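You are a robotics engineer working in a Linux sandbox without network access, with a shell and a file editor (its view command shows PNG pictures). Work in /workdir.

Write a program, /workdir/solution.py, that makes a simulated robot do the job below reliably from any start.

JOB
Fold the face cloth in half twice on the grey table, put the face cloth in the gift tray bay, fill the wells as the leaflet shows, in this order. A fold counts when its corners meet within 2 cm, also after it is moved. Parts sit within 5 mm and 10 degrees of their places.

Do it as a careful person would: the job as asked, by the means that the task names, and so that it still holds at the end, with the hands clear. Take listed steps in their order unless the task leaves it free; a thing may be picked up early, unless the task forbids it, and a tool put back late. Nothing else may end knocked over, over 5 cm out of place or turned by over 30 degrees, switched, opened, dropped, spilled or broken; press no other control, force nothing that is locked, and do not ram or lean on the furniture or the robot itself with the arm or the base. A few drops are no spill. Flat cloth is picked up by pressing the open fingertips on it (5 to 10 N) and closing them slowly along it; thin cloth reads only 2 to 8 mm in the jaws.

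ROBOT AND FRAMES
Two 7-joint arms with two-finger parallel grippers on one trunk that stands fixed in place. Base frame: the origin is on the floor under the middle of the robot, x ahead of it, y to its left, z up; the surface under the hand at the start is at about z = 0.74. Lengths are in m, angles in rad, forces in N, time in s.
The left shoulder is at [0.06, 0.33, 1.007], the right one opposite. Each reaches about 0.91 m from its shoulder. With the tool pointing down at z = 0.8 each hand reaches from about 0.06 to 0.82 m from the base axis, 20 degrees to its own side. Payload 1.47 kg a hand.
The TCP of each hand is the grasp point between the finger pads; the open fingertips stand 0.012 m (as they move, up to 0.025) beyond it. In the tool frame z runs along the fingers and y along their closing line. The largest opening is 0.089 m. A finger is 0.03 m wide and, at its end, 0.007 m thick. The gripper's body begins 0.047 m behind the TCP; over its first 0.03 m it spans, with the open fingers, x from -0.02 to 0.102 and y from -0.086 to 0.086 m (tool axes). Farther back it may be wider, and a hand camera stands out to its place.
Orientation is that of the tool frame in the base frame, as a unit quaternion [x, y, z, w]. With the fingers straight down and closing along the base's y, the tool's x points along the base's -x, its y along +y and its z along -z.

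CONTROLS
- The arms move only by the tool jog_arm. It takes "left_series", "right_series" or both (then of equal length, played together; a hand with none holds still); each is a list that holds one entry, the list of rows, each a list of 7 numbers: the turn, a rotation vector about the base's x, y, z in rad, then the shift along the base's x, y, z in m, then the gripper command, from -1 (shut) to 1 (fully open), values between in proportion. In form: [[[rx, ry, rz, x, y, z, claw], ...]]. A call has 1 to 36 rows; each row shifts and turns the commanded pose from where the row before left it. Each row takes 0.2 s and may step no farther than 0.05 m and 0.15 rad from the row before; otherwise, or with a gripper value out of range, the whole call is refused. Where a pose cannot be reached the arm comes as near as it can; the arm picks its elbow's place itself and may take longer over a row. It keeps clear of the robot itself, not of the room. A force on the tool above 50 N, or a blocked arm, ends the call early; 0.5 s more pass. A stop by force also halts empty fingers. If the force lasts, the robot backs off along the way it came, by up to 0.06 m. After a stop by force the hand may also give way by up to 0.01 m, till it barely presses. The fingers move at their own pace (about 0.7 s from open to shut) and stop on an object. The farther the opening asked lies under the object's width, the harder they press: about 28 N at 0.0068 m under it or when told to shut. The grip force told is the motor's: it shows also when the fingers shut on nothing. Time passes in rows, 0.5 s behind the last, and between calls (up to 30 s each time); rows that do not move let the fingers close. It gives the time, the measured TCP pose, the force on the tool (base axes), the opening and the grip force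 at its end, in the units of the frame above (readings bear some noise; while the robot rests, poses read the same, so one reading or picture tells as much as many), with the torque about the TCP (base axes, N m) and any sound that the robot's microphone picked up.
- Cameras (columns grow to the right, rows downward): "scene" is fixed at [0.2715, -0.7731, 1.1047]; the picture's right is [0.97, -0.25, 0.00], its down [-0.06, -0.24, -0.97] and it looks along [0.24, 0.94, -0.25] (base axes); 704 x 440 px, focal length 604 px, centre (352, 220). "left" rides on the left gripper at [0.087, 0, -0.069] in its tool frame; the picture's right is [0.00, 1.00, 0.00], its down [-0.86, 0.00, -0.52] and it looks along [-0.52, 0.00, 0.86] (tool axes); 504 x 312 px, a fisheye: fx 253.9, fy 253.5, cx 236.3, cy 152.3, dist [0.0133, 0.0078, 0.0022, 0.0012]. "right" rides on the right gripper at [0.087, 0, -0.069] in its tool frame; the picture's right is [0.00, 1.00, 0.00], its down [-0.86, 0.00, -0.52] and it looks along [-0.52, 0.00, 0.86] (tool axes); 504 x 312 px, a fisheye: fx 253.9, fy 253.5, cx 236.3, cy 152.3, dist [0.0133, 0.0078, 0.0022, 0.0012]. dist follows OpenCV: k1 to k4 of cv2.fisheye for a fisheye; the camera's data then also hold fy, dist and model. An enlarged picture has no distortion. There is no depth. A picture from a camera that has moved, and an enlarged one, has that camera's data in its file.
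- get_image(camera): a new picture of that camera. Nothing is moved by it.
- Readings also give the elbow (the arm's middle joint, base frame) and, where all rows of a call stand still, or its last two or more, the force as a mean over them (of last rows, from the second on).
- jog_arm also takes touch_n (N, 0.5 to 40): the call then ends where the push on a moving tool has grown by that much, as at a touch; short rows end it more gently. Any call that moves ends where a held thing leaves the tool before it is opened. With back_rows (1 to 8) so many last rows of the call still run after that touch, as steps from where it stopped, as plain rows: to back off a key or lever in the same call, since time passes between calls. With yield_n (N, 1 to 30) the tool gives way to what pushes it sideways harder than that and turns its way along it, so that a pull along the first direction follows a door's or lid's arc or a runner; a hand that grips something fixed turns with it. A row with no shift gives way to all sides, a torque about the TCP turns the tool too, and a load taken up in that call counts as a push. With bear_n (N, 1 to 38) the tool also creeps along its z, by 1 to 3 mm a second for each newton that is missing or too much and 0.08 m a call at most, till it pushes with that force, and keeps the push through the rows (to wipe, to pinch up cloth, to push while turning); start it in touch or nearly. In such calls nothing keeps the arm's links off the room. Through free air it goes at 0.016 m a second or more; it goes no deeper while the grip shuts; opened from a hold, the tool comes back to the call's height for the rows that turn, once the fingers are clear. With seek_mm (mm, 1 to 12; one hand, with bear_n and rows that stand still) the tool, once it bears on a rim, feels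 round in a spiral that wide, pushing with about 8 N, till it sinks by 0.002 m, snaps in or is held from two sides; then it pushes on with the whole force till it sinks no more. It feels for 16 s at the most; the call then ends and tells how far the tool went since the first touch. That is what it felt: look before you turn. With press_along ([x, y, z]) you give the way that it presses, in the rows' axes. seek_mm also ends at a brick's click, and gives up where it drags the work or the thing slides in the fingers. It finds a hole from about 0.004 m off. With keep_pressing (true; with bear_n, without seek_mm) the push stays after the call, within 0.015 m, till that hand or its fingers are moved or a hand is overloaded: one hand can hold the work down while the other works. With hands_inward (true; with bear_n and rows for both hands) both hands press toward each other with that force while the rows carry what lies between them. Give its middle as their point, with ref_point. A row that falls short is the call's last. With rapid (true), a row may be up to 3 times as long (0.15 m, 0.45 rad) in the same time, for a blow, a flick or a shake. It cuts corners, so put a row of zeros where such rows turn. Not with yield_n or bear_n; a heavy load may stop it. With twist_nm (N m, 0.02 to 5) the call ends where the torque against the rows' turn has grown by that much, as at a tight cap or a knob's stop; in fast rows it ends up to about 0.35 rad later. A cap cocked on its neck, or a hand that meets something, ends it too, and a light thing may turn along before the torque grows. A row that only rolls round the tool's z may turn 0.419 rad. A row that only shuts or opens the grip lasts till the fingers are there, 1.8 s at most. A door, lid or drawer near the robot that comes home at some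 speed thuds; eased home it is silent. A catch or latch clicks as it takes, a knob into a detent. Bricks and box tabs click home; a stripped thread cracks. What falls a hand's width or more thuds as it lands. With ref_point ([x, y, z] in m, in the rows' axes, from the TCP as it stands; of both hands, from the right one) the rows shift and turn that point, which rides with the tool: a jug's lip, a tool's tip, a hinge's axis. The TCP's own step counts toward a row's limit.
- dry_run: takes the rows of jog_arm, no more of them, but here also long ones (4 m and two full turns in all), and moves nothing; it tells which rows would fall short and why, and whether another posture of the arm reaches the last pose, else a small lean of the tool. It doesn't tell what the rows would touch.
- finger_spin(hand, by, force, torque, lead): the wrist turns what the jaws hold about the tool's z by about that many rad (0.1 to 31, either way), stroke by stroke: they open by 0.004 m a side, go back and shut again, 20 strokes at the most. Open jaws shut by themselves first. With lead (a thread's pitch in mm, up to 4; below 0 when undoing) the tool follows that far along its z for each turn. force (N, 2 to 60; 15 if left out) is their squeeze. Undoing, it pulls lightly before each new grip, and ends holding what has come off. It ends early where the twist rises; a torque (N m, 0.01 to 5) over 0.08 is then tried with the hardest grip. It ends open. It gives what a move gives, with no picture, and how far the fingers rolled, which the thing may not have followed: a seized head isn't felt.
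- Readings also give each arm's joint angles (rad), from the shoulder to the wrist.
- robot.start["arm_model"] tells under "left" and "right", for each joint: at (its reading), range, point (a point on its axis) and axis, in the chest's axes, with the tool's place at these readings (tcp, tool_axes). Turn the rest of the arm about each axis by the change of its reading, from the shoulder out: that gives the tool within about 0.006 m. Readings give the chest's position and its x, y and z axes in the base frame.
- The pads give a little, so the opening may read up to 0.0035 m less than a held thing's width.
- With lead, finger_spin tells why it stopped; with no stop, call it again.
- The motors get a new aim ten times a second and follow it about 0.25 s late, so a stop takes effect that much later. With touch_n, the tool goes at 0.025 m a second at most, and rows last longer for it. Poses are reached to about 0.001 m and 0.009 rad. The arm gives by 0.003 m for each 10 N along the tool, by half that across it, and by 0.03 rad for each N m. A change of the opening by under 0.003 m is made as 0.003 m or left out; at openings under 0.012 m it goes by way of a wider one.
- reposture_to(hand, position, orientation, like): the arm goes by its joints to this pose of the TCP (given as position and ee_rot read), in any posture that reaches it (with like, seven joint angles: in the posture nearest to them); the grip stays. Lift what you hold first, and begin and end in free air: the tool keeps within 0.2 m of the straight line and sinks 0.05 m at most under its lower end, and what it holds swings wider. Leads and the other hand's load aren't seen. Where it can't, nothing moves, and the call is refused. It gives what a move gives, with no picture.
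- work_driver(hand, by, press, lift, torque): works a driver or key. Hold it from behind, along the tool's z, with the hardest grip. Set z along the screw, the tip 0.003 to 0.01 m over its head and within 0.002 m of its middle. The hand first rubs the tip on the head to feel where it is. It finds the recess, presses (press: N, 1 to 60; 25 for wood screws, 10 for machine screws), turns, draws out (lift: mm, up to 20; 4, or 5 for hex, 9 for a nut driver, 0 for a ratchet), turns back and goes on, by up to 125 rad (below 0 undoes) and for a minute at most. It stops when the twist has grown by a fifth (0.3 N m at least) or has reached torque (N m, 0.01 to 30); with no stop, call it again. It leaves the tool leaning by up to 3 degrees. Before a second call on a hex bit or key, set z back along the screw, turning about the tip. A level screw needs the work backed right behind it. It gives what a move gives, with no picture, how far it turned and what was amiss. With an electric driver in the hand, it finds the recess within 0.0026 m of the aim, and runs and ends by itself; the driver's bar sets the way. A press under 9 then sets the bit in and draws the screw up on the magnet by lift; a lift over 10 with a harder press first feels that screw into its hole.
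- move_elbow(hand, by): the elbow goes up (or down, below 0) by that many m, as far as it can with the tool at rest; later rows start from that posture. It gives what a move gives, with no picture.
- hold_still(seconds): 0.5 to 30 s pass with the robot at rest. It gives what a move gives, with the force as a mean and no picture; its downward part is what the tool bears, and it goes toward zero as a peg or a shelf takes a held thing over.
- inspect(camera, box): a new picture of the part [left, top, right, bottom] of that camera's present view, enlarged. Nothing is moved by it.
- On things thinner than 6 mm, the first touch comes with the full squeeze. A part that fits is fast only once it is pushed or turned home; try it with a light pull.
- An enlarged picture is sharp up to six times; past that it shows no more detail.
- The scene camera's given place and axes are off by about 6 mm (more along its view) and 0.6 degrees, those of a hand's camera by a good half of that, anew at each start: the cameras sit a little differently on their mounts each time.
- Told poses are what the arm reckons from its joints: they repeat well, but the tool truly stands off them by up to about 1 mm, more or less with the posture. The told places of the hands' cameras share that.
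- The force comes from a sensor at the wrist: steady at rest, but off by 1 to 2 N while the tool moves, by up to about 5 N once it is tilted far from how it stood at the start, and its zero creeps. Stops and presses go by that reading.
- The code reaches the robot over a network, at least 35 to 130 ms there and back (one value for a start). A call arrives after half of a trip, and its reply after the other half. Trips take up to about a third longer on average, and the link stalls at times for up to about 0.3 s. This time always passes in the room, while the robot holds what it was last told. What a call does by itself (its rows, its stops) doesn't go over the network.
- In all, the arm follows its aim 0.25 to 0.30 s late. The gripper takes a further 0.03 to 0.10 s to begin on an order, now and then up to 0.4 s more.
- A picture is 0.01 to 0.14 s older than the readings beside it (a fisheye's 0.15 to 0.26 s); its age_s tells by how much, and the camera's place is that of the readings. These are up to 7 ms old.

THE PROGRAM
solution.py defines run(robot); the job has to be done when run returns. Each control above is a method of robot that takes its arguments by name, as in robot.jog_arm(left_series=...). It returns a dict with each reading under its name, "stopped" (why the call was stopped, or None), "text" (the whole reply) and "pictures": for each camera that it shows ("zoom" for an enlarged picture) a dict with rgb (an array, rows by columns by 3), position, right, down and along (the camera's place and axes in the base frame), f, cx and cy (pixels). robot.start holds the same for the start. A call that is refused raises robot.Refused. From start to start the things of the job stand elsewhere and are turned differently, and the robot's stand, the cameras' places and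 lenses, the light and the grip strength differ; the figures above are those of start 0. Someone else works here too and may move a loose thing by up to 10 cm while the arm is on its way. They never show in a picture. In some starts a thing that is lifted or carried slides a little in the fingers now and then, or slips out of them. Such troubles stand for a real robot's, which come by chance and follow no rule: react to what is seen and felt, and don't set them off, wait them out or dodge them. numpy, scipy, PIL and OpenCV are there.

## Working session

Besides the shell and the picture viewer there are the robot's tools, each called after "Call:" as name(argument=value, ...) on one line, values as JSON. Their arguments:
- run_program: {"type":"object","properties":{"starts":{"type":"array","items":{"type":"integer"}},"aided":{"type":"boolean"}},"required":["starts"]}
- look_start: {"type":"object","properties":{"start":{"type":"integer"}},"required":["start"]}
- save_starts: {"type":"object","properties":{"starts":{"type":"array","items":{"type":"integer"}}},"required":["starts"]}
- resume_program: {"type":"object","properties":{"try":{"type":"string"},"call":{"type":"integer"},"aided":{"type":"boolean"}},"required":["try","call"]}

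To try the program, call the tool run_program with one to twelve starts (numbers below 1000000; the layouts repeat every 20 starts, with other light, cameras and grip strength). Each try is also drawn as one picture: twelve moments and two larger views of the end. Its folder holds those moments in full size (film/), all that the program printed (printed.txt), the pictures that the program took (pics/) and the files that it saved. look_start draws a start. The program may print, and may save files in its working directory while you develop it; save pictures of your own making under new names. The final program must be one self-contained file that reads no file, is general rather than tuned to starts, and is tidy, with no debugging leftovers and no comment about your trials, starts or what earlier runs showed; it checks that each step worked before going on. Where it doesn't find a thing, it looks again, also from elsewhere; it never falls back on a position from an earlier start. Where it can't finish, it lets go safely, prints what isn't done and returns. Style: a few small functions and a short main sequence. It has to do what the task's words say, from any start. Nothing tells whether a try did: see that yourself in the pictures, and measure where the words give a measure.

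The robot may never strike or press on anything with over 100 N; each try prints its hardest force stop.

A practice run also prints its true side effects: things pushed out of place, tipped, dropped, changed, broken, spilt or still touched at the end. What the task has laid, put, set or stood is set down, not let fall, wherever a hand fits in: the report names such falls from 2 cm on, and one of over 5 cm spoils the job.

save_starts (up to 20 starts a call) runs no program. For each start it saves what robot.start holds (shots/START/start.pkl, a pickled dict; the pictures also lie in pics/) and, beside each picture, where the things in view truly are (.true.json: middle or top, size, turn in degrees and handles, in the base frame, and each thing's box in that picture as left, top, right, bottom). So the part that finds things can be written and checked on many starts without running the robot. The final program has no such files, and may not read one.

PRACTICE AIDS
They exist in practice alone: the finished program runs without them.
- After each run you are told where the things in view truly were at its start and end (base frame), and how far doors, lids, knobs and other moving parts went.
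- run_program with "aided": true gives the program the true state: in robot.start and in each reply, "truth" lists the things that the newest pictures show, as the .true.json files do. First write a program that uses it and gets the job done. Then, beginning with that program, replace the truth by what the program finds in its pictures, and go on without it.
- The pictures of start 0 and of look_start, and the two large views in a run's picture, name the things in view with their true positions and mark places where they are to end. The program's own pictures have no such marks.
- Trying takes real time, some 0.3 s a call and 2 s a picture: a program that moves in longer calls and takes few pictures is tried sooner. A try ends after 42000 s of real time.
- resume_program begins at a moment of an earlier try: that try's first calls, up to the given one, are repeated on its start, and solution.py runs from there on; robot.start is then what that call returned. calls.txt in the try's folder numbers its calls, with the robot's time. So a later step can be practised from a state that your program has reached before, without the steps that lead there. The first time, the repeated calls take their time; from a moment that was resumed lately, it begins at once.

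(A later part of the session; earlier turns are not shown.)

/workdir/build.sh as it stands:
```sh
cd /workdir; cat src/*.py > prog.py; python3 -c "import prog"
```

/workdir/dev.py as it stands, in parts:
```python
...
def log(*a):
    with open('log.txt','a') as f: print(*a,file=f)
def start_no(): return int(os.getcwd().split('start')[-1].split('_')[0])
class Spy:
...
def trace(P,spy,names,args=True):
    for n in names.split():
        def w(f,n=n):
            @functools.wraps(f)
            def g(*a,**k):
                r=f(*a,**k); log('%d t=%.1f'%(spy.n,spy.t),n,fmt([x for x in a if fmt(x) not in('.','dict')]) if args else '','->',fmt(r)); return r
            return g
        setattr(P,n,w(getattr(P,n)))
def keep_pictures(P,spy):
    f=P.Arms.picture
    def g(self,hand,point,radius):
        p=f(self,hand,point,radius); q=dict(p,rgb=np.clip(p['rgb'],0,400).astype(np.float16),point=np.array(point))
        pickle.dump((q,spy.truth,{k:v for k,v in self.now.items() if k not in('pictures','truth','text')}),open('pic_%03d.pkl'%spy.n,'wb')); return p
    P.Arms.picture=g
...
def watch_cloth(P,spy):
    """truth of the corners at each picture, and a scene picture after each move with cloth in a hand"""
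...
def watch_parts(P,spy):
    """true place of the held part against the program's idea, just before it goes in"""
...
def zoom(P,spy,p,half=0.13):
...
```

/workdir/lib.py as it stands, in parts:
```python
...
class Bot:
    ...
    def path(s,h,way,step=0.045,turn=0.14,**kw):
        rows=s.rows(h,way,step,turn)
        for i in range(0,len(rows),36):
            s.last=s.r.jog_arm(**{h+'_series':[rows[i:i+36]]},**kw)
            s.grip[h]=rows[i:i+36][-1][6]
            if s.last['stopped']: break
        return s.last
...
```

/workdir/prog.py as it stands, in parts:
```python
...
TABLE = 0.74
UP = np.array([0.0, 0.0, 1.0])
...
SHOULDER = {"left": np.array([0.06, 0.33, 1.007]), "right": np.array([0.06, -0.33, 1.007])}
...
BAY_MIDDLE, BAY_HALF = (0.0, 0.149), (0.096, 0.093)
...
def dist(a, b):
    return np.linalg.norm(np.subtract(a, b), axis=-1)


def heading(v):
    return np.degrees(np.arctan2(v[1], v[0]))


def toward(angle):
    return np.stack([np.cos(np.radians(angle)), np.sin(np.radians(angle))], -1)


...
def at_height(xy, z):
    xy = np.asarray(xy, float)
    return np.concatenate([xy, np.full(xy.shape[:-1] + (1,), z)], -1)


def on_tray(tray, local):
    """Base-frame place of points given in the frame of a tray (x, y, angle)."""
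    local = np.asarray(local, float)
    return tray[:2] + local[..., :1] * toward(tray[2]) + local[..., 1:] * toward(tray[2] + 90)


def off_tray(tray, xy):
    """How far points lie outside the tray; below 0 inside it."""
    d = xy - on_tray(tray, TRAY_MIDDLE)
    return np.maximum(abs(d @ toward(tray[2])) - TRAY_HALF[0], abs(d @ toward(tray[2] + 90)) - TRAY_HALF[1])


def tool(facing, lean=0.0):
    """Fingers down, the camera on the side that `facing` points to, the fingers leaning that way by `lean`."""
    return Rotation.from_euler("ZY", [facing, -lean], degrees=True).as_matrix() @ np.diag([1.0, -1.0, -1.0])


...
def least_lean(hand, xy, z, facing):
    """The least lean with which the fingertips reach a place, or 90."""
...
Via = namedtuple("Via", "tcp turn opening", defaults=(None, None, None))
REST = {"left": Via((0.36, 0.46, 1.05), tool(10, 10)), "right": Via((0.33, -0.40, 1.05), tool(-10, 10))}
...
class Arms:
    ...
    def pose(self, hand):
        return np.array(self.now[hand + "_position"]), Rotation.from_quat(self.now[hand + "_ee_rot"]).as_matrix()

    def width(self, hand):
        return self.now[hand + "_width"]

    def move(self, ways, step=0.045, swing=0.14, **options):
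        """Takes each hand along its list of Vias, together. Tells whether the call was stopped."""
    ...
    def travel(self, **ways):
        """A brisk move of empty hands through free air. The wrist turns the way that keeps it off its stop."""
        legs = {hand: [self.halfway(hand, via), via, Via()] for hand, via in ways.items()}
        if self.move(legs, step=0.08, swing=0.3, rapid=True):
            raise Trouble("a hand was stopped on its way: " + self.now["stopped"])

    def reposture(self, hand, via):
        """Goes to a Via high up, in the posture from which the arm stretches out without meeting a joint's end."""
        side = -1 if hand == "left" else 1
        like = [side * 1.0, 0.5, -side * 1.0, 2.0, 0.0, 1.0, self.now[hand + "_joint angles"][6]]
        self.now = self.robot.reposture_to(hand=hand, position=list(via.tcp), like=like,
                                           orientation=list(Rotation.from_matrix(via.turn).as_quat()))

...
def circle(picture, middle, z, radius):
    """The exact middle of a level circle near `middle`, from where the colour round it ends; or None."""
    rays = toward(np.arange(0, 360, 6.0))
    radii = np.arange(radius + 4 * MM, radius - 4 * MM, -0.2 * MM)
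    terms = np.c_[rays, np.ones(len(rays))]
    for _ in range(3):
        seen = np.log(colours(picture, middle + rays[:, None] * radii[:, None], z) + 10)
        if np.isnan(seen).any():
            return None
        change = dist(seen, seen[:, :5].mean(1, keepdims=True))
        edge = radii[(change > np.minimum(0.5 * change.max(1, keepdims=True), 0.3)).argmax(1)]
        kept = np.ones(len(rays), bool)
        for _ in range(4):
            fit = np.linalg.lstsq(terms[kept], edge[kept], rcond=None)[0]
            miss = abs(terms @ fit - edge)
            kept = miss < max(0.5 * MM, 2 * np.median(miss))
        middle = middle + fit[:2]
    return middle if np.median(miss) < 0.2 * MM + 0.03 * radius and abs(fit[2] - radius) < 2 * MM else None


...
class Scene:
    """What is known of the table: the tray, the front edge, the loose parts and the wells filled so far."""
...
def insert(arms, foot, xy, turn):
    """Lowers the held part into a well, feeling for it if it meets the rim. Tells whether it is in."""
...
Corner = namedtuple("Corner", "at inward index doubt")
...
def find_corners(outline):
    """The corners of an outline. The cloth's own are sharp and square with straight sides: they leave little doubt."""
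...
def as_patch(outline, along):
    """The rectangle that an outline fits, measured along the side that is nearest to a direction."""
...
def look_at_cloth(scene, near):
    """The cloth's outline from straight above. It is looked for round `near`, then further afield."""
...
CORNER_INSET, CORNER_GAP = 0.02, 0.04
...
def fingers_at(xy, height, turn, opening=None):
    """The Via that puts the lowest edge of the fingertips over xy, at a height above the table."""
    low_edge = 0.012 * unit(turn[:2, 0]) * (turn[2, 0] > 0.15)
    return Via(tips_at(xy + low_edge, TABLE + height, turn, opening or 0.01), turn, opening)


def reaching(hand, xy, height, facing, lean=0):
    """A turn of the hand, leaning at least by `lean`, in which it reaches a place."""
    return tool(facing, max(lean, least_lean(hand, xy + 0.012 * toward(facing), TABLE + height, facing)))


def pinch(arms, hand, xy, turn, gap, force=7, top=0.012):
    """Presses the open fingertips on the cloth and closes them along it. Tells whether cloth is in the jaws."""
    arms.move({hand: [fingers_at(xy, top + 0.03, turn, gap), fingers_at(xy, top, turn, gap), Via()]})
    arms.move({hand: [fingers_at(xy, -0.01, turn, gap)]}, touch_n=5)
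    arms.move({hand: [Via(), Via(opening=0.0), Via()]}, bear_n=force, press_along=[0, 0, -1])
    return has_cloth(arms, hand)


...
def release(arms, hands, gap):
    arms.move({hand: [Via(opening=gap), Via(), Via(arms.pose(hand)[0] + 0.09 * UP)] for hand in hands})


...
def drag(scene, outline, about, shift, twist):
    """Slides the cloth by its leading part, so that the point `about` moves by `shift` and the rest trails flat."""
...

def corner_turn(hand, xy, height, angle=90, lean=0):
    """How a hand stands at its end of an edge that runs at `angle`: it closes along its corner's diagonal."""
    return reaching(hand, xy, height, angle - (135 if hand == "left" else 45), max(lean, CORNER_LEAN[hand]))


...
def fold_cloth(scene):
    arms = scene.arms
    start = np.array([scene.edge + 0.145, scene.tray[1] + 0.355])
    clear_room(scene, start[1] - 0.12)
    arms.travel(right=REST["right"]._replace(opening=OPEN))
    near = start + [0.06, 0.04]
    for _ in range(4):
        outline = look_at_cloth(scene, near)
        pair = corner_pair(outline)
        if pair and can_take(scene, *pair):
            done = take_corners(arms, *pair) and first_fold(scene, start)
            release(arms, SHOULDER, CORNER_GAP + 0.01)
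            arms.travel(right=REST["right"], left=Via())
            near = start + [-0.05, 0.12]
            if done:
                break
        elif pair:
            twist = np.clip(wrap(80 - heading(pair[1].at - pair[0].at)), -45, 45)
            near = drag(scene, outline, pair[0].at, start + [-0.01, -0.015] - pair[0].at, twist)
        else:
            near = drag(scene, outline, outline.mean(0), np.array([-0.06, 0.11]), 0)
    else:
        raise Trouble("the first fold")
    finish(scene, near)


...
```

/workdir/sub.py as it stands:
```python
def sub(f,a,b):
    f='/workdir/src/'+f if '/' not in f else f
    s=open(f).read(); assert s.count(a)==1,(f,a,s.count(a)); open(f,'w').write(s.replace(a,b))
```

```bash
cd /workdir && python3 - <<'EOF'
from sub import sub
sub('f_cloth.py','''def corner_turn(hand,''','''def shake_out(scene, outline, start):
    """Hangs the cloth from its likeliest corner and trails it over the table, which brings other corners to light."""
    arms, middle = scene.arms, outline.mean(0)
    tip = outline[dist(outline, middle).argmax()]
    corners = [c for c in find_corners(outline) if c.at[0] > scene.edge + 0.01 and off_tray(scene.tray, c.at) > 0.03]
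    corner = min(corners + [Corner(tip, heading(middle - tip), 0, 9)], key=lambda c: c.doubt)
    xy = corner.at + CORNER_INSET * toward(corner.inward)
    turn = reaching("left", xy, 0, corner.inward % 180 - 90)
    arms.travel(left=fingers_at(xy, 0.12, turn, CORNER_GAP))
    if pinch(arms, "left", xy, turn, CORNER_GAP, top=0.03):
        stations = (((-0.03, 0), 0.36), ((-0.02, 0.1), 0.27), ((0.01, 0.22), 0.13), ((0.04, 0.33), 0.015))
        way = [fingers_at(xy, 0.05, turn), fingers_at((xy + middle) / 2, 0.25, turn)]
        arms.move({"left": way + [fingers_at(start + shift, height, tool(-15)) for shift, height in stations]}, step=0.04)
    release(arms, ["left"], CORNER_GAP)
    return start + [0, 0.15]


def corner_turn(hand,''')
sub('f_cloth.py','''            near = drag(scene, outline, outline.mean(0), np.array([-0.06, 0.11]), 0)''','''            near = shake_out(scene, outline, start)''')
sub('f_cloth.py','''            release(arms, SHOULDER, CORNER_GAP + 0.01)
''','''            if not done:
                arms.move({hand: [Via(at_height(arms.pose(hand)[0][:2], TABLE + 0.07))] for hand in SHOULDER}, step=0.03)
            release(arms, SHOULDER, CORNER_GAP + 0.01)
''')
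sub('f_cloth.py','''    for _ in range(4):
        outline = look_at_cloth(scene, near)''','''    for _ in range(6):
        outline = look_at_cloth(scene, near)''')
EOF
sh build.sh
cat > solution.py <<'EOF'
import sys; sys.path.insert(0,'/workdir')
import prog as P, dev
from dev import *
from prog import *
def roll(turn,axis,a): return Rotation.from_rotvec(np.radians(a)*at_height(axis,0)).as_matrix()@turn
def fold2(scene,strip,kind,gap,inset,back,z,angle):
    arms,ahead,side=scene.arms,toward(strip.along),toward(strip.along-90)
    turn=tool(strip.along-(180 if kind=='X' else 90)); off=side*(strip.width/2-0.04)
    a=strip.middle-ahead*(strip.length/2-inset)+off; c=strip.middle+ahead*(strip.length/2-back)+off+side*(0 if kind=='X' else 0.008)
    arms.travel(left=fingers_at(a,0.1,turn,gap))
    if not P.pinch(arms,'left',a,turn,gap): return False
    way=[fingers_at(a+(c-a)*(0.5*s+0.25*(1-np.cos(np.pi*s))),0.008+0.08*np.sin(np.pi*s)+(z-0.008)*s,roll(turn,side,-angle*min(1,s*1.25))) for s in np.linspace(0,1,11)[1:]]
    arms.move({'left':way},step=0.035)
    tcp,t=arms.pose('left')
    if kind=='S':
        way=[Via(tcp+at_height(s*0.03*ahead,0),None,o) for s,o in((0.3,None),(0.6,0.027),(0.9,0.045),(0.9,0.06))]
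        e=way[-1].tcp+at_height(0.06*ahead,0)
        arms.move({'left':way+[Via(),Via(e),Via(e+0.06*UP)]},step=0.02)
    elif kind=='T':
        up=t[:,1]*np.sign(t[2,1])
        way=[Via(tcp+s*0.016*up,None,o) for s,o in((0.3,None),(0.7,0.03),(1,0.04))]
        e=way[-1].tcp+at_height(0.05*ahead,0.02)
        arms.move({'left':way+[Via(),Via(e),Via(e+0.06*UP)]},step=0.02)
    else:
        e=tcp+at_height(0.04*ahead,0.03)
        arms.move({'left':[Via(opening=gap),Via(),Via(),Via(e),Via(e+0.05*UP)]},step=0.02)
    arms.move({'left':[Via(arms.pose('left')[0]+0.05*UP,tool(strip.along-(135 if kind=='X' else 90),10))]},step=.08,swing=.3,rapid=True)
def wide(scene,square,kind,z):
    arms=scene.arms; u,v=toward(square.along),toward(square.along-90); gap=0.086
    corner=square.middle+u*square.length/2+v*square.width/2
    d=square.along-45; start=corner-toward(d)*(0.034+gap/2)
    rot=scene.tray[2]+90-square.along; e=d+rot
    end=on_tray(scene.tray,np.add(BAY_MIDDLE,(0.049,0.049) if kind=='P' else (0.028,0.028)))
    lean=least_lean('left',end-0.06*toward(e)+0.012*toward(e-90),TABLE+0.12,e-90)
    turn,there=tool(d-90,lean),tool(e-90,lean)
    arms.reposture('left',fingers_at(start,0.22,turn,gap))
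    if not P.pinch(arms,'left',start,turn,gap,8,0.03): return False
    way=[fingers_at(start-s*toward(d),h,turn) for s,h in((0,0.04),(0.02,0.1),(0.03,0.15))]
    way+=[fingers_at(end+[-0.03,0.16],0.15,there),fingers_at(end-0.05*toward(e),0.14,there)]
    arms.move({'left':way},step=0.03)
    arms.move({'left':[fingers_at(end-s*toward(e),h,there) for s,h in((0.05,0.11),(0.03,0.07),(0.005,0.04),(0,max(z,0.024)))]},step=0.025)
    if kind=='P':
        arms.move({'left':[fingers_at(end,-0.005,there)]},touch_n=4)
        tcp=arms.pose('left')[0]; w=arms.width('left')
        arms.move({'left':[Via()]+[Via(tcp-at_height((o-w)/2*toward(e),0),None,o) for o in(.03,.04,.05,.06,.07,.08,gap,gap)]},bear_n=4,press_along=[0,0,-1])
    else: arms.move({'left':[Via(opening=0.05),Via(),Via(opening=gap),Via(),Via()]})
    arms.move({'left':[Via(arms.pose('left')[0]+0.06*UP)]})
#   kind gap inset back z angle
T=('T',.04,.034,.071,.036,50); T2=('T',.04,.024,.061,.036,50); S=('S',.04,.034,.079,.028,0); X=('X',.05,.027,.052,.028,60); X2=('X',.05,.02,.045,.028,70)
V={3:(T,'P'),5:(T,'F'),1:(T2,'P'),8:(T2,'F'),11:(S,'P'),19:(S,'F'),7:(X,'P'),10:(X,'F'),12:(X2,'P'),16:(X2,'F'),6:(S,'P'),9:(T,'F')}
def run(robot):
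    spy=Spy(robot); s=start_no(); keep_pictures(P,spy); watch_cloth(P,spy); watch_parts(P,spy)
    trace(P,spy,'can_take take_corners first_fold shake_out as_patch',args=False)
    v=V[s%20]; log('variant',v)
    if s%20 in(6,9): spy.on=spy.both=True
    P.REST['right']=Via((0.47,-0.45,1.12),tool(-10,10))
    def finish(scene,near):
        arms=scene.arms; spy.on=True
        def look(near):
            o=look_at_cloth(scene,near); p=P.as_patch(o,90); zoom(P,spy,at_height(p.middle,.76)); return p
        strip=look(near)
        fold2(scene,strip,*v[0])
        square=look(strip.middle)
        wide(scene,square,v[1],0.024)
        p=look(on_tray(scene.tray,BAY_MIDDLE)); log('bay off',np.round((p.middle-on_tray(scene.tray,BAY_MIDDLE))*1000))
    P.finish=finish
    arms=P.Arms(spy); scene=P.Scene(arms)
    P.fold_cloth(scene)
EOF
python3 -c "import solution"
```

```text
(no output)
```

Call:
run_program(starts=[3,5,1,8,11,19,7,10,12,16,6,9], aided=true)

```text
start 3: the program ran to its end; ended at 184 s after 114 calls; force stops 0; side effects: none; picture: runs/017_start3/film.png
truly, at the start (base frame, m): face cloth middle [0.61, 0.384, 0.76], its own corners [[0.626, 0.457, 0.743], [0.554, 0.394, 0.743], [0.586, 0.242, 0.743], [0.712, 0.444, 0.744]], 36% lying open; grey table top [0.759, 0.361, 0.74], turned -90.0 degrees; gift tray bay top [0.676, 0.14, 0.744], turned -90.0 degrees; yellow guest soap middle [0.463, 0.241, 0.752], turned -67.0 degrees; orange guest soap middle [0.444, -0.084, 0.752], turned -134.0 degrees; red guest soap middle [0.509, 0.167, 0.752], turned 169.0 degrees; purple guest soap middle [0.524, 0.06, 0.752], turned 170.0 degrees; blue guest soap middle [0.428, 0.052, 0.752], turned -47.0 degrees; green guest soap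 middle [0.528, 0.244, 0.752], turned -91.0 degrees; bath oil vial middle [0.411, 0.139, 0.774], turned 178.0 degrees; bath oil vial middle [0.436, -0.019, 0.774], turned 98.0 degrees; lip balm stick middle [0.4, 0.233, 0.772], turned -170.0 degrees; lip balm stick middle [0.442, 0.181, 0.772], turned -96.0 degrees; lip balm stick middle [0.479, -0.018, 0.772], turned 16.0 degrees; yellow soap strip middle [0.649, -0.186, 0.747], turned -1.0 degrees; purple soap strip middle [0.649, -0.23, 0.747], turned 0.0 degrees
truly, at the end (base frame, m): face cloth middle [0.689, 0.141, 0.762], its own corners [[0.754, 0.156, 0.747], [0.752, 0.152, 0.802], [0.738, 0.205, 0.761], [0.71, 0.201, 0.758]], 24% lying open; grey table top [0.759, 0.361, 0.74], turned -90.0 degrees; gift tray bay top [0.676, 0.14, 0.744], turned -90.0 degrees; yellow guest soap middle [0.463, 0.241, 0.752], turned -67.0 degrees; orange guest soap middle [0.444, -0.084, 0.752], turned -134.0 degrees; red guest soap middle [0.509, 0.167, 0.752], turned 169.0 degrees; purple guest soap middle [0.524, 0.06, 0.752], turned 170.0 degrees; blue guest soap middle [0.428, 0.052, 0.752], turned -47.0 degrees; green guest soap middle [0.528, 0.244, 0.752], turned -91.0 degrees; bath oil vial middle [0.411, 0.139, 0.774], turned 178.0 degrees; bath oil vial middle [0.436, -0.019, 0.774], turned 98.0 degrees; lip balm stick middle [0.467, 0.115, 0.772], turned -170.0 degrees; lip balm stick middle [0.442, 0.181, 0.772], turned -96.0 degrees; lip balm stick middle [0.479, -0.018, 0.772], turned 16.0 degrees; gift tray middle [0.676, 0.063, 0.752], turned -90.0 degrees; gift leaflet middle [0.903, 0.093, 0.873], turned -88.0 degrees
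/workdir/prog.py:94: RuntimeWarning: invalid value encountered in arcsin
  return np.array([wrap(heading(-turn[:2, 1]) - 90), np.degrees(np.arcsin(turn[2, 0]))])

start 5: the program ran to its end; ended at 127 s after 80 calls; force stops 0; side effects: none; picture: runs/017_start5/film.png
truly, at the start (base frame, m): face cloth middle [0.66, 0.334, 0.76], its own corners [[0.676, 0.407, 0.743], [0.604, 0.344, 0.743], [0.636, 0.193, 0.743], [0.762, 0.394, 0.744]], 36% lying open; grey table top [0.809, 0.311, 0.74], turned -90.0 degrees; gift tray bay top [0.726, 0.091, 0.744], turned -90.0 degrees; yellow guest soap middle [0.448, 0.199, 0.752], turned -61.0 degrees; orange guest soap middle [0.483, 0.058, 0.752], turned 109.0 degrees; red guest soap middle [0.527, 0.186, 0.752], turned 51.0 degrees; purple guest soap middle [0.5, -0.133, 0.752], turned 105.0 degrees; blue guest soap middle [0.58, 0.029, 0.752], turned -26.0 degrees; green guest soap middle [0.569, -0.047, 0.752], turned -19.0 degrees; bath oil vial middle [0.53, 0.118, 0.774], turned -94.0 degrees; bath oil vial middle [0.505, -0.079, 0.774], turned -17.0 degrees; lip balm stick middle [0.487, 0.116, 0.772], turned -113.0 degrees; lip balm stick middle [0.557, -0.124, 0.772], turned 95.0 degrees; lip balm stick middle [0.505, -0.008, 0.772], turned 20.0 degrees; yellow soap strip middle [0.699, -0.236, 0.747], turned -1.0 degrees; gift tray middle [0.726, 0.013, 0.752], turned -90.0 degrees
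truly, at the end (base frame, m): face cloth middle [0.748, 0.111, 0.762], its own corners [[0.764, 0.133, 0.747], [0.791, 0.154, 0.757], [0.79, 0.155, 0.747], [0.781, 0.158, 0.747]], 22% lying open; grey table top [0.809, 0.311, 0.74], turned -90.0 degrees; gift tray bay top [0.726, 0.091, 0.744], turned -90.0 degrees; yellow guest soap middle [0.448, 0.199, 0.752], turned -61.0 degrees; orange guest soap middle [0.483, 0.058, 0.752], turned 109.0 degrees; red guest soap middle [0.527, 0.186, 0.752], turned 51.0 degrees; purple guest soap middle [0.5, -0.133, 0.752], turned 105.0 degrees; blue guest soap middle [0.58, 0.029, 0.752], turned -26.0 degrees; green guest soap middle [0.569, -0.047, 0.752], turned -19.0 degrees; bath oil vial middle [0.53, 0.118, 0.774], turned -94.0 degrees; bath oil vial middle [0.505, -0.079, 0.774], turned -17.0 degrees; lip balm stick middle [0.487, 0.116, 0.772], turned -113.0 degrees; lip balm stick middle [0.557, -0.124, 0.772], turned 95.0 degrees; lip balm stick middle [0.505, -0.008, 0.772], turned 20.0 degrees; gift tray middle [0.726, 0.013, 0.752], turned -90.0 degrees; gift leaflet middle [0.987, 0.08, 0.873], turned -101.0 degrees

start 1: the program ran to its end; ended at 137 s after 82 calls; force stops 0; side effects: none; picture: runs/017_start1/film.png
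truly, at the start (base frame, m): face cloth middle [0.66, 0.234, 0.76], its own corners [[0.676, 0.307, 0.743], [0.604, 0.244, 0.743], [0.636, 0.093, 0.743], [0.762, 0.294, 0.744]], 36% lying open; grey table top [0.809, 0.211, 0.74], turned -90.0 degrees; gift tray bay top [0.726, -0.009, 0.744], turned -90.0 degrees; yellow guest soap middle [0.579, 0.034, 0.752], turned 156.0 degrees; orange guest soap middle [0.525, -0.276, 0.752], turned 79.0 degrees; red guest soap middle [0.568, 0.101, 0.752], turned -31.0 degrees; purple guest soap middle [0.497, 0.105, 0.752], turned -23.0 degrees; blue guest soap middle [0.516, -0.14, 0.752], turned 87.0 degrees; green guest soap middle [0.54, -0.044, 0.752], turned -143.0 degrees; bath oil vial middle [0.569, -0.222, 0.774], turned 165.0 degrees; bath oil vial middle [0.47, -0.245, 0.774], turned 148.0 degrees; lip balm stick middle [0.568, -0.128, 0.772], turned 81.0 degrees; lip balm stick middle [0.463, -0.183, 0.772], turned -126.0 degrees; lip balm stick middle [0.463, -0.071, 0.772], turned 82.0 degrees; yellow soap strip middle [0.699, -0.336, 0.747], turned -1.0 degrees; purple soap strip middle [0.699, -0.379, 0.747], turned 0.0 degrees
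truly, at the end (base frame, m): face cloth middle [0.734, -0.012, 0.76], its own corners [[0.74, 0.047, 0.747], [0.838, -0.088, 0.778], [0.763, 0.071, 0.758], [0.742, 0.06, 0.747]], 30% lying open; grey table top [0.809, 0.211, 0.74], turned -90.0 degrees; gift tray bay top [0.726, -0.009, 0.744], turned -90.0 degrees; yellow guest soap middle [0.579, 0.034, 0.752], turned 156.0 degrees; orange guest soap middle [0.525, -0.276, 0.752], turned 79.0 degrees; red guest soap middle [0.568, 0.101, 0.752], turned -31.0 degrees; purple guest soap middle [0.497, 0.105, 0.752], turned -23.0 degrees; blue guest soap middle [0.516, -0.14, 0.752], turned 87.0 degrees; green guest soap middle [0.54, -0.044, 0.752], turned -143.0 degrees; bath oil vial middle [0.569, -0.222, 0.774], turned 165.0 degrees; bath oil vial middle [0.47, -0.245, 0.774], turned 148.0 degrees; lip balm stick middle [0.568, -0.128, 0.772], turned 81.0 degrees; lip balm stick middle [0.463, -0.183, 0.772], turned -126.0 degrees; lip balm stick middle [0.463, -0.071, 0.772], turned 82.0 degrees; gift tray middle [0.726, -0.087, 0.752], turned -90.0 degrees; gift leaflet middle [0.965, 0.047, 0.873], turned -85.0 degrees

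start 8: the program ran to its end; ended at 139 s after 88 calls; force stops 0; side effects: none; picture: runs/017_start8/film.png
truly, at the start (base frame, m): face cloth middle [0.61, 0.234, 0.76], its own corners [[0.626, 0.307, 0.743], [0.554, 0.244, 0.743], [0.586, 0.093, 0.743], [0.712, 0.294, 0.744]], 36% lying open; grey table top [0.759, 0.211, 0.74], turned -90.0 degrees; gift tray bay top [0.676, -0.009, 0.744], turned -90.0 degrees; yellow guest soap middle [0.492, 0.019, 0.752], turned 163.0 degrees; orange guest soap middle [0.412, -0.001, 0.752], turned 79.0 degrees; red guest soap middle [0.521, 0.103, 0.752], turned 167.0 degrees; purple guest soap middle [0.441, -0.249, 0.752], turned -121.0 degrees; blue guest soap middle [0.433, -0.171, 0.752], turned -123.0 degrees; green guest soap middle [0.484, -0.107, 0.752], turned 81.0 degrees; bath oil vial middle [0.405, 0.172, 0.774], turned -11.0 degrees; bath oil vial middle [0.512, -0.037, 0.774], turned -44.0 degrees; lip balm stick middle [0.521, -0.229, 0.772], turned -156.0 degrees; lip balm stick middle [0.533, -0.104, 0.772], turned 28.0 degrees; lip balm stick middle [0.427, -0.096, 0.772], turned 53.0 degrees; yellow soap strip middle [0.649, -0.336, 0.747], turned -1.0 degrees; gift tray middle [0.676, -0.087, 0.752], turned -90.0 degrees
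truly, at the end (base frame, m): face cloth middle [0.685, 0.004, 0.762], its own corners [[0.746, 0.056, 0.749], [0.728, 0.061, 0.76], [0.735, 0.06, 0.752], [0.681, 0.037, 0.751]], 24% lying open; grey table top [0.759, 0.211, 0.74], turned -90.0 degrees; gift tray bay top [0.676, -0.009, 0.744], turned -90.0 degrees; yellow guest soap middle [0.492, 0.019, 0.752], turned 163.0 degrees; orange guest soap middle [0.412, -0.001, 0.752], turned 79.0 degrees; red guest soap middle [0.521, 0.103, 0.752], turned 167.0 degrees; purple guest soap middle [0.441, -0.249, 0.752], turned -121.0 degrees; blue guest soap middle [0.433, -0.171, 0.752], turned -123.0 degrees; green guest soap middle [0.484, -0.107, 0.752], turned 81.0 degrees; bath oil vial middle [0.415, 0.065, 0.774], turned -10.0 degrees; bath oil vial middle [0.512, -0.037, 0.774], turned -44.0 degrees; lip balm stick middle [0.521, -0.229, 0.772], turned -156.0 degrees; lip balm stick middle [0.533, -0.104, 0.772], turned 28.0 degrees; lip balm stick middle [0.427, -0.096, 0.772], turned 53.0 degrees; gift tray middle [0.676, -0.087, 0.752], turned -90.0 degrees; orange soap strip middle [0.649, -0.466, 0.747], turned -1.0 degrees

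start 11: the program ran to its end; ended at 143 s after 90 calls; force stops 0; side effects: none; picture: runs/017_start11/film.png
truly, at the start (base frame, m): face cloth middle [0.56, 0.234, 0.76], its own corners [[0.576, 0.307, 0.743], [0.504, 0.244, 0.743], [0.536, 0.093, 0.743], [0.662, 0.294, 0.744]], 36% lying open; grey table top [0.709, 0.211, 0.74], turned -90.0 degrees; gift tray bay top [0.626, -0.009, 0.744], turned -90.0 degrees; yellow guest soap middle [0.476, -0.032, 0.752], turned 1.0 degrees; orange guest soap middle [0.385, 0.022, 0.752], turned 155.0 degrees; red guest soap middle [0.362, 0.19, 0.752], turned -159.0 degrees; purple guest soap middle [0.472, 0.07, 0.752], turned 50.0 degrees; blue guest soap middle [0.411, -0.241, 0.752], turned -146.0 degrees; green guest soap middle [0.41, -0.069, 0.752], turned -4.0 degrees; bath oil vial middle [0.474, -0.231, 0.774], turned -50.0 degrees; bath oil vial middle [0.38, -0.131, 0.774], turned 3.0 degrees; lip balm stick middle [0.484, -0.185, 0.772], turned 3.0 degrees; lip balm stick middle [0.369, -0.178, 0.772], turned 106.0 degrees; lip balm stick middle [0.411, -0.175, 0.772], turned 35.0 degrees; yellow soap strip middle [0.599, -0.336, 0.747], turned -1.0 degrees; purple soap strip middle [0.599, -0.38, 0.747], turned 0.0 degrees
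truly, at the end (base frame, m): face cloth middle [0.642, 0.008, 0.757], its own corners [[0.69, 0.062, 0.747], [0.706, 0.059, 0.767], [0.708, 0.071, 0.761], [0.701, 0.076, 0.753]], 26% lying open; grey table top [0.709, 0.211, 0.74], turned -90.0 degrees; gift tray bay top [0.626, -0.009, 0.744], turned -90.0 degrees; yellow guest soap middle [0.476, -0.032, 0.752], turned 1.0 degrees; orange guest soap middle [0.385, 0.022, 0.752], turned 155.0 degrees; red guest soap middle [0.47, -0.094, 0.752], turned -159.0 degrees; purple guest soap middle [0.472, 0.07, 0.752], turned 50.0 degrees; blue guest soap middle [0.411, -0.241, 0.752], turned -146.0 degrees; green guest soap middle [0.41, -0.069, 0.752], turned -4.0 degrees; bath oil vial middle [0.474, -0.231, 0.774], turned -50.0 degrees; bath oil vial middle [0.38, -0.131, 0.774], turned 3.0 degrees; lip balm stick middle [0.484, -0.185, 0.772], turned 3.0 degrees; lip balm stick middle [0.369, -0.178, 0.772], turned 106.0 degrees; lip balm stick middle [0.411, -0.175, 0.772], turned 35.0 degrees; gift tray middle [0.626, -0.087, 0.752], turned -90.0 degrees; orange soap strip middle [0.599, -0.467, 0.747], turned -1.0 degrees

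start 19: the program ran to its end; ended at 161 s after 96 calls; force stops 0; side effects: none; picture: runs/017_start19/film.png
truly, at the start (base frame, m): face cloth middle [0.56, 0.334, 0.76], its own corners [[0.576, 0.407, 0.743], [0.504, 0.344, 0.743], [0.536, 0.192, 0.743], [0.662, 0.394, 0.744]], 36% lying open; grey table top [0.709, 0.311, 0.74], turned -90.0 degrees; gift tray bay top [0.626, 0.09, 0.744], turned -90.0 degrees; yellow guest soap middle [0.464, 0.094, 0.752], turned 76.0 degrees; orange guest soap middle [0.403, 0.067, 0.752], turned 85.0 degrees; red guest soap middle [0.362, 0.191, 0.752], turned -151.0 degrees; purple guest soap middle [0.487, -0.084, 0.752], turned 104.0 degrees; blue guest soap middle [0.343, -0.005, 0.752], turned 61.0 degrees; green guest soap middle [0.427, -0.013, 0.752], turned 97.0 degrees; bath oil vial middle [0.379, 0.122, 0.774], turned 147.0 degrees; bath oil vial middle [0.364, -0.104, 0.774], turned 82.0 degrees; lip balm stick middle [0.451, 0.15, 0.772], turned -87.0 degrees; lip balm stick middle [0.476, 0.302, 0.772], turned -79.0 degrees; lip balm stick middle [0.458, 0.202, 0.772], turned -67.0 degrees; gift tray middle [0.626, 0.013, 0.752], turned -90.0 degrees; yellow soap strip middle [0.599, -0.236, 0.747], turned -1.0 degrees
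truly, at the end (base frame, m): face cloth middle [0.642, 0.097, 0.76], its own corners [[0.713, 0.157, 0.747], [0.683, 0.096, 0.807], [0.66, 0.133, 0.757], [0.713, 0.164, 0.76]], 26% lying open; grey table top [0.709, 0.311, 0.74], turned -90.0 degrees; gift tray bay top [0.626, 0.09, 0.744], turned -90.0 degrees; yellow guest soap middle [0.464, 0.094, 0.752], turned 76.0 degrees; orange guest soap middle [0.403, 0.067, 0.752], turned 85.0 degrees; red guest soap middle [0.362, 0.191, 0.752], turned -151.0 degrees; purple guest soap middle [0.487, -0.084, 0.752], turned 104.0 degrees; blue guest soap middle [0.343, -0.005, 0.752], turned 61.0 degrees; green guest soap middle [0.427, -0.013, 0.752], turned 97.0 degrees; bath oil vial middle [0.379, 0.122, 0.774], turned 147.0 degrees; bath oil vial middle [0.364, -0.104, 0.774], turned 82.0 degrees; lip balm stick middle [0.451, 0.15, 0.772], turned -87.0 degrees; lip balm stick middle [0.42, -0.078, 0.772], turned -79.0 degrees; lip balm stick middle [0.476, 0.029, 0.772], turned -67.0 degrees; gift tray middle [0.626, 0.013, 0.752], turned -90.0 degrees; red soap strip middle [0.599, -0.454, 0.747], turned 1.0 degrees

start 7: the program ran to its end; ended at 131 s after 82 calls; force stops 0; side effects: none; picture: runs/017_start7/film.png
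truly, at the start (base frame, m): face cloth middle [0.56, 0.284, 0.76], its own corners [[0.576, 0.357, 0.743], [0.504, 0.294, 0.743], [0.536, 0.143, 0.743], [0.662, 0.344, 0.744]], 36% lying open; grey table top [0.709, 0.261, 0.74], turned -90.0 degrees; gift tray bay top [0.626, 0.041, 0.744], turned -90.0 degrees; yellow guest soap middle [0.475, 0.143, 0.752], turned -92.0 degrees; orange guest soap middle [0.374, -0.003, 0.752], turned -148.0 degrees; red guest soap middle [0.407, 0.144, 0.752], turned 48.0 degrees; purple guest soap middle [0.473, -0.158, 0.752], turned 107.0 degrees; blue guest soap middle [0.41, -0.125, 0.752], turned 88.0 degrees; green guest soap middle [0.479, 0.007, 0.752], turned 90.0 degrees; bath oil vial middle [0.424, 0.071, 0.774], turned -85.0 degrees; bath oil vial middle [0.365, -0.183, 0.774], turned 40.0 degrees; lip balm stick middle [0.459, -0.042, 0.772], turned 154.0 degrees; lip balm stick middle [0.43, 0.016, 0.772], turned -109.0 degrees; lip balm stick middle [0.4, -0.076, 0.772], turned 54.0 degrees; yellow soap strip middle [0.599, -0.286, 0.747], turned -1.0 degrees; purple soap strip middle [0.599, -0.33, 0.747], turned 0.0 degrees
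truly, at the end (base frame, m): face cloth middle [0.641, 0.038, 0.76], its own corners [[0.719, 0.05, 0.748], [0.692, 0.103, 0.747], [0.675, 0.131, 0.756], [0.671, 0.121, 0.749]], 25% lying open; grey table top [0.709, 0.261, 0.74], turned -90.0 degrees; gift tray bay top [0.626, 0.041, 0.744], turned -90.0 degrees; yellow guest soap middle [0.475, 0.143, 0.752], turned -92.0 degrees; orange guest soap middle [0.374, -0.003, 0.752], turned -148.0 degrees; red guest soap middle [0.407, 0.144, 0.752], turned 48.0 degrees; purple guest soap middle [0.473, -0.158, 0.752], turned 107.0 degrees; blue guest soap middle [0.41, -0.125, 0.752], turned 88.0 degrees; green guest soap middle [0.479, 0.007, 0.752], turned 90.0 degrees; bath oil vial middle [0.424, 0.071, 0.774], turned -85.0 degrees; bath oil vial middle [0.365, -0.183, 0.774], turned 40.0 degrees; lip balm stick middle [0.459, -0.042, 0.772], turned 154.0 degrees; lip balm stick middle [0.43, 0.016, 0.772], turned -109.0 degrees; lip balm stick middle [0.4, -0.076, 0.772], turned 54.0 degrees; gift tray middle [0.626, -0.037, 0.752], turned -90.0 degrees; blue soap strip middle [0.599, -0.46, 0.747], turned 0.0 degrees

start 10: the program ran to its end; ended at 164 s after 96 calls; force stops 0; side effects: none; picture: runs/017_start10/film.png
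truly, at the start (base frame, m): face cloth middle [0.51, 0.234, 0.76], its own corners [[0.526, 0.307, 0.743], [0.454, 0.244, 0.743], [0.486, 0.093, 0.743], [0.612, 0.294, 0.744]], 36% lying open; grey table top [0.659, 0.211, 0.74], turned -90.0 degrees; gift tray bay top [0.576, -0.009, 0.744], turned -90.0 degrees; yellow guest soap middle [0.422, 0.025, 0.752], turned 76.0 degrees; orange guest soap middle [0.343, 0.006, 0.752], turned -145.0 degrees; red guest soap middle [0.357, 0.084, 0.752], turned 97.0 degrees; purple guest soap middle [0.422, -0.217, 0.752], turned -167.0 degrees; blue guest soap middle [0.359, -0.186, 0.752], turned 91.0 degrees; green guest soap middle [0.365, -0.107, 0.752], turned 85.0 degrees; bath oil vial middle [0.442, 0.105, 0.774], turned 73.0 degrees; bath oil vial middle [0.405, -0.052, 0.774], turned -52.0 degrees; lip balm stick middle [0.307, 0.151, 0.772], turned 24.0 degrees; lip balm stick middle [0.305, -0.262, 0.772], turned 177.0 degrees; lip balm stick middle [0.303, -0.137, 0.772], turned -89.0 degrees; yellow soap strip middle [0.549, -0.336, 0.747], turned -1.0 degrees; gift tray middle [0.576, -0.087, 0.752], turned -90.0 degrees
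truly, at the end (base frame, m): face cloth middle [0.592, -0.007, 0.762], its own corners [[0.604, 0.014, 0.747], [0.646, 0.05, 0.758], [0.635, 0.079, 0.756], [0.628, 0.052, 0.747]], 23% lying open; grey table top [0.659, 0.211, 0.74], turned -90.0 degrees; gift tray bay top [0.576, -0.009, 0.744], turned -90.0 degrees; yellow guest soap middle [0.422, 0.025, 0.752], turned 76.0 degrees; orange guest soap middle [0.343, 0.006, 0.752], turned -145.0 degrees; red guest soap middle [0.357, 0.084, 0.752], turned 97.0 degrees; purple guest soap middle [0.422, -0.217, 0.752], turned -167.0 degrees; blue guest soap middle [0.359, -0.186, 0.752], turned 91.0 degrees; green guest soap middle [0.365, -0.107, 0.752], turned 85.0 degrees; bath oil vial middle [0.322, -0.055, 0.774], turned 73.0 degrees; bath oil vial middle [0.405, -0.052, 0.774], turned -52.0 degrees; lip balm stick middle [0.43, -0.107, 0.772], turned 24.0 degrees; lip balm stick middle [0.305, -0.262, 0.772], turned 177.0 degrees; lip balm stick middle [0.303, -0.137, 0.772], turned -89.0 degrees; gift tray middle [0.576, -0.087, 0.752], turned -90.0 degrees; orange soap strip middle [0.549, -0.467, 0.747], turned -1.0 degrees

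start 12: the program ran to its end; ended at 145 s after 90 calls; force stops 0; side effects: none; picture: runs/017_start12/film.png
truly, at the start (base frame, m): face cloth middle [0.56, 0.234, 0.76], its own corners [[0.576, 0.307, 0.743], [0.504, 0.244, 0.743], [0.536, 0.093, 0.743], [0.662, 0.294, 0.744]], 36% lying open; grey table top [0.709, 0.211, 0.74], turned -90.0 degrees; gift tray bay top [0.626, -0.009, 0.744], turned -90.0 degrees; yellow guest soap middle [0.473, 0.093, 0.752], turned 48.0 degrees; orange guest soap middle [0.435, -0.038, 0.752], turned 85.0 degrees; red guest soap middle [0.399, 0.079, 0.752], turned 90.0 degrees; purple guest soap middle [0.446, 0.02, 0.752], turned 174.0 degrees; blue guest soap middle [0.392, -0.149, 0.752], turned -87.0 degrees; green guest soap middle [0.478, -0.152, 0.752], turned 115.0 degrees; bath oil vial middle [0.363, -0.008, 0.774], turned 147.0 degrees; bath oil vial middle [0.445, -0.232, 0.774], turned -108.0 degrees; lip balm stick middle [0.351, 0.077, 0.772], turned -33.0 degrees; lip balm stick middle [0.378, -0.235, 0.772], turned -155.0 degrees; lip balm stick middle [0.362, -0.101, 0.772], turned 166.0 degrees; gift tray middle [0.626, -0.087, 0.752], turned -90.0 degrees; yellow soap strip middle [0.599, -0.336, 0.747], turned -1.0 degrees
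truly, at the end (base frame, m): face cloth middle [0.652, -0.005, 0.76], its own corners [[0.703, 0.058, 0.748], [0.702, 0.047, 0.762], [0.692, 0.078, 0.762], [0.701, 0.073, 0.754]], 25% lying open; grey table top [0.709, 0.211, 0.74], turned -90.0 degrees; gift tray bay top [0.626, -0.009, 0.744], turned -90.0 degrees; yellow guest soap middle [0.473, 0.093, 0.752], turned 48.0 degrees; orange guest soap middle [0.435, -0.038, 0.752], turned 85.0 degrees; red guest soap middle [0.399, 0.079, 0.752], turned 90.0 degrees; purple guest soap middle [0.446, 0.02, 0.752], turned 174.0 degrees; blue guest soap middle [0.392, -0.149, 0.752], turned -87.0 degrees; green guest soap middle [0.478, -0.152, 0.752], turned 115.0 degrees; bath oil vial middle [0.363, -0.008, 0.774], turned 147.0 degrees; bath oil vial middle [0.445, -0.232, 0.774], turned -108.0 degrees; lip balm stick middle [0.477, -0.088, 0.772], turned -33.0 degrees; lip balm stick middle [0.378, -0.235, 0.772], turned -155.0 degrees; lip balm stick middle [0.362, -0.101, 0.772], turned 166.0 degrees; gift tray middle [0.626, -0.087, 0.752], turned -90.0 degrees; orange soap strip middle [0.599, -0.467, 0.747], turned -1.0 degrees

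start 16: the program ran to its end; ended at 143 s after 88 calls; force stops 0; side effects: none; picture: runs/017_start16/film.png
truly, at the start (base frame, m): face cloth middle [0.51, 0.334, 0.76], its own corners [[0.526, 0.407, 0.743], [0.454, 0.344, 0.743], [0.486, 0.193, 0.743], [0.612, 0.394, 0.744]], 36% lying open; grey table top [0.659, 0.311, 0.74], turned -90.0 degrees; gift tray bay top [0.576, 0.091, 0.744], turned -90.0 degrees; yellow guest soap middle [0.423, 0.162, 0.752], turned -26.0 degrees; orange guest soap middle [0.419, 0.073, 0.752], turned 154.0 degrees; red guest soap middle [0.346, 0.123, 0.752], turned 100.0 degrees; purple guest soap middle [0.43, -0.136, 0.752], turned 94.0 degrees; blue guest soap middle [0.327, -0.055, 0.752], turned -40.0 degrees; green guest soap middle [0.329, -0.128, 0.752], turned -83.0 degrees; bath oil vial middle [0.3, 0.176, 0.774], turned -123.0 degrees; bath oil vial middle [0.441, -0.059, 0.774], turned -50.0 degrees; lip balm stick middle [0.385, -0.019, 0.772], turned 168.0 degrees; lip balm stick middle [0.363, 0.037, 0.772], turned -24.0 degrees; lip balm stick middle [0.313, 0.002, 0.772], turned -119.0 degrees; yellow soap strip middle [0.549, -0.236, 0.747], turned -1.0 degrees; purple soap strip middle [0.549, -0.28, 0.747], turned 0.0 degrees
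truly, at the end (base frame, m): face cloth middle [0.592, 0.077, 0.763], its own corners [[0.669, 0.094, 0.76], [0.639, 0.095, 0.79], [0.6, 0.152, 0.754], [0.665, 0.111, 0.765]], 22% lying open; grey table top [0.659, 0.311, 0.74], turned -90.0 degrees; gift tray bay top [0.576, 0.091, 0.744], turned -90.0 degrees; yellow guest soap middle [0.423, 0.162, 0.752], turned -26.0 degrees; orange guest soap middle [0.419, 0.073, 0.752], turned 154.0 degrees; red guest soap middle [0.346, 0.123, 0.752], turned 100.0 degrees; purple guest soap middle [0.43, -0.136, 0.752], turned 94.0 degrees; blue guest soap middle [0.327, -0.055, 0.752], turned -40.0 degrees; green guest soap middle [0.329, -0.128, 0.752], turned -83.0 degrees; bath oil vial middle [0.314, 0.068, 0.774], turned -124.0 degrees; bath oil vial middle [0.441, -0.059, 0.774], turned -50.0 degrees; lip balm stick middle [0.385, -0.019, 0.772], turned 168.0 degrees; lip balm stick middle [0.363, 0.037, 0.772], turned -24.0 degrees; lip balm stick middle [0.313, 0.002, 0.772], turned -119.0 degrees; gift tray middle [0.576, 0.013, 0.752], turned -90.0 degrees; red soap strip middle [0.549, -0.454, 0.747], turned 1.0 degrees

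start 6: the program ran to its end; ended at 142 s after 102 calls; force stops 0; side effects: none; picture: runs/017_start6/film.png
truly, at the start (base frame, m): face cloth middle [0.66, 0.334, 0.76], its own corners [[0.676, 0.407, 0.743], [0.604, 0.344, 0.743], [0.636, 0.193, 0.743], [0.762, 0.394, 0.744]], 36% lying open; grey table top [0.809, 0.311, 0.74], turned -90.0 degrees; gift tray bay top [0.726, 0.091, 0.744], turned -90.0 degrees; yellow guest soap middle [0.476, 0.134, 0.752], turned 97.0 degrees; orange guest soap middle [0.54, 0.046, 0.752], turned -81.0 degrees; red guest soap middle [0.571, 0.127, 0.752], turned -24.0 degrees; purple guest soap middle [0.586, -0.137, 0.752], turned -163.0 degrees; blue guest soap middle [0.459, -0.03, 0.752], turned 6.0 degrees; green guest soap middle [0.557, -0.02, 0.752], turned -103.0 degrees; bath oil vial middle [0.53, -0.085, 0.774], turned 2.0 degrees; bath oil vial middle [0.457, -0.141, 0.774], turned 156.0 degrees; lip balm stick middle [0.555, 0.197, 0.772], turned 36.0 degrees; lip balm stick middle [0.511, -0.165, 0.772], turned -50.0 degrees; lip balm stick middle [0.462, 0.083, 0.772], turned -50.0 degrees; gift tray middle [0.726, 0.013, 0.752], turned -90.0 degrees
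truly, at the end (base frame, m): face cloth middle [0.747, 0.112, 0.758], its own corners [[0.772, 0.137, 0.746], [0.809, 0.166, 0.766], [0.799, 0.18, 0.753], [0.804, 0.179, 0.747]], 24% lying open; grey table top [0.809, 0.311, 0.74], turned -90.0 degrees; gift tray bay top [0.726, 0.091, 0.744], turned -90.0 degrees; yellow guest soap middle [0.476, 0.134, 0.752], turned 97.0 degrees; orange guest soap middle [0.54, 0.046, 0.752], turned -81.0 degrees; red guest soap middle [0.571, 0.127, 0.752], turned -24.0 degrees; purple guest soap middle [0.586, -0.137, 0.752], turned -163.0 degrees; blue guest soap middle [0.459, -0.03, 0.752], turned 6.0 degrees; green guest soap middle [0.557, -0.02, 0.752], turned -103.0 degrees; bath oil vial middle [0.53, -0.085, 0.774], turned 2.0 degrees; bath oil vial middle [0.457, -0.141, 0.774], turned 156.0 degrees; lip balm stick middle [0.526, 0.169, 0.772], turned 37.0 degrees; lip balm stick middle [0.511, -0.165, 0.772], turned -50.0 degrees; lip balm stick middle [0.462, 0.083, 0.772], turned -50.0 degrees; gift tray middle [0.726, 0.013, 0.752], turned -90.0 degrees; red soap strip middle [0.699, -0.453, 0.747], turned 1.0 degrees

start 9: the program ran to its end; ended at 145 s after 111 calls; force stops 0; side effects: none; picture: runs/017_start9/film.png
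truly, at the start (base frame, m): face cloth middle [0.56, 0.284, 0.76], its own corners [[0.576, 0.357, 0.743], [0.504, 0.294, 0.743], [0.536, 0.143, 0.743], [0.662, 0.344, 0.744]], 36% lying open; grey table top [0.709, 0.261, 0.74], turned -90.0 degrees; gift tray bay top [0.626, 0.041, 0.744], turned -90.0 degrees; yellow guest soap middle [0.485, 0.047, 0.752], turned 71.0 degrees; orange guest soap middle [0.379, -0.011, 0.752], turned -50.0 degrees; red guest soap middle [0.346, 0.123, 0.752], turned 153.0 degrees; purple guest soap middle [0.48, -0.149, 0.752], turned -2.0 degrees; blue guest soap middle [0.412, -0.16, 0.752], turned 104.0 degrees; green guest soap middle [0.423, -0.085, 0.752], turned -86.0 degrees; bath oil vial middle [0.419, 0.132, 0.774], turned 90.0 degrees; bath oil vial middle [0.351, -0.117, 0.774], turned -85.0 degrees; lip balm stick middle [0.486, 0.152, 0.772], turned -148.0 degrees; lip balm stick middle [0.472, 0.104, 0.772], turned -137.0 degrees; lip balm stick middle [0.478, -0.075, 0.772], turned 31.0 degrees; gift tray middle [0.626, -0.037, 0.752], turned -90.0 degrees; yellow soap strip middle [0.599, -0.286, 0.747], turned -1.0 degrees
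truly, at the end (base frame, m): face cloth middle [0.642, 0.036, 0.761], its own corners [[0.718, 0.086, 0.749], [0.682, 0.092, 0.788], [0.643, 0.067, 0.758], [0.719, 0.085, 0.762]], 24% lying open; grey table top [0.709, 0.261, 0.74], turned -90.0 degrees; gift tray bay top [0.626, 0.041, 0.744], turned -90.0 degrees; yellow guest soap middle [0.485, 0.047, 0.752], turned 71.0 degrees; orange guest soap middle [0.379, -0.011, 0.752], turned -50.0 degrees; red guest soap middle [0.346, 0.123, 0.752], turned 153.0 degrees; purple guest soap middle [0.48, -0.149, 0.752], turned -2.0 degrees; blue guest soap middle [0.412, -0.16, 0.752], turned 104.0 degrees; green guest soap middle [0.423, -0.085, 0.752], turned -86.0 degrees; bath oil vial middle [0.416, 0.115, 0.774], turned 90.0 degrees; bath oil vial middle [0.351, -0.117, 0.774], turned -85.0 degrees; lip balm stick middle [0.417, 0.055, 0.772], turned -147.0 degrees; lip balm stick middle [0.472, 0.104, 0.772], turned -137.0 degrees; lip balm stick middle [0.478, -0.075, 0.772], turned 31.0 degrees; gift tray middle [0.626, -0.037, 0.752], turned -90.0 degrees; blue soap strip middle [0.599, -0.46, 0.747], turned 0.0 degrees
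```

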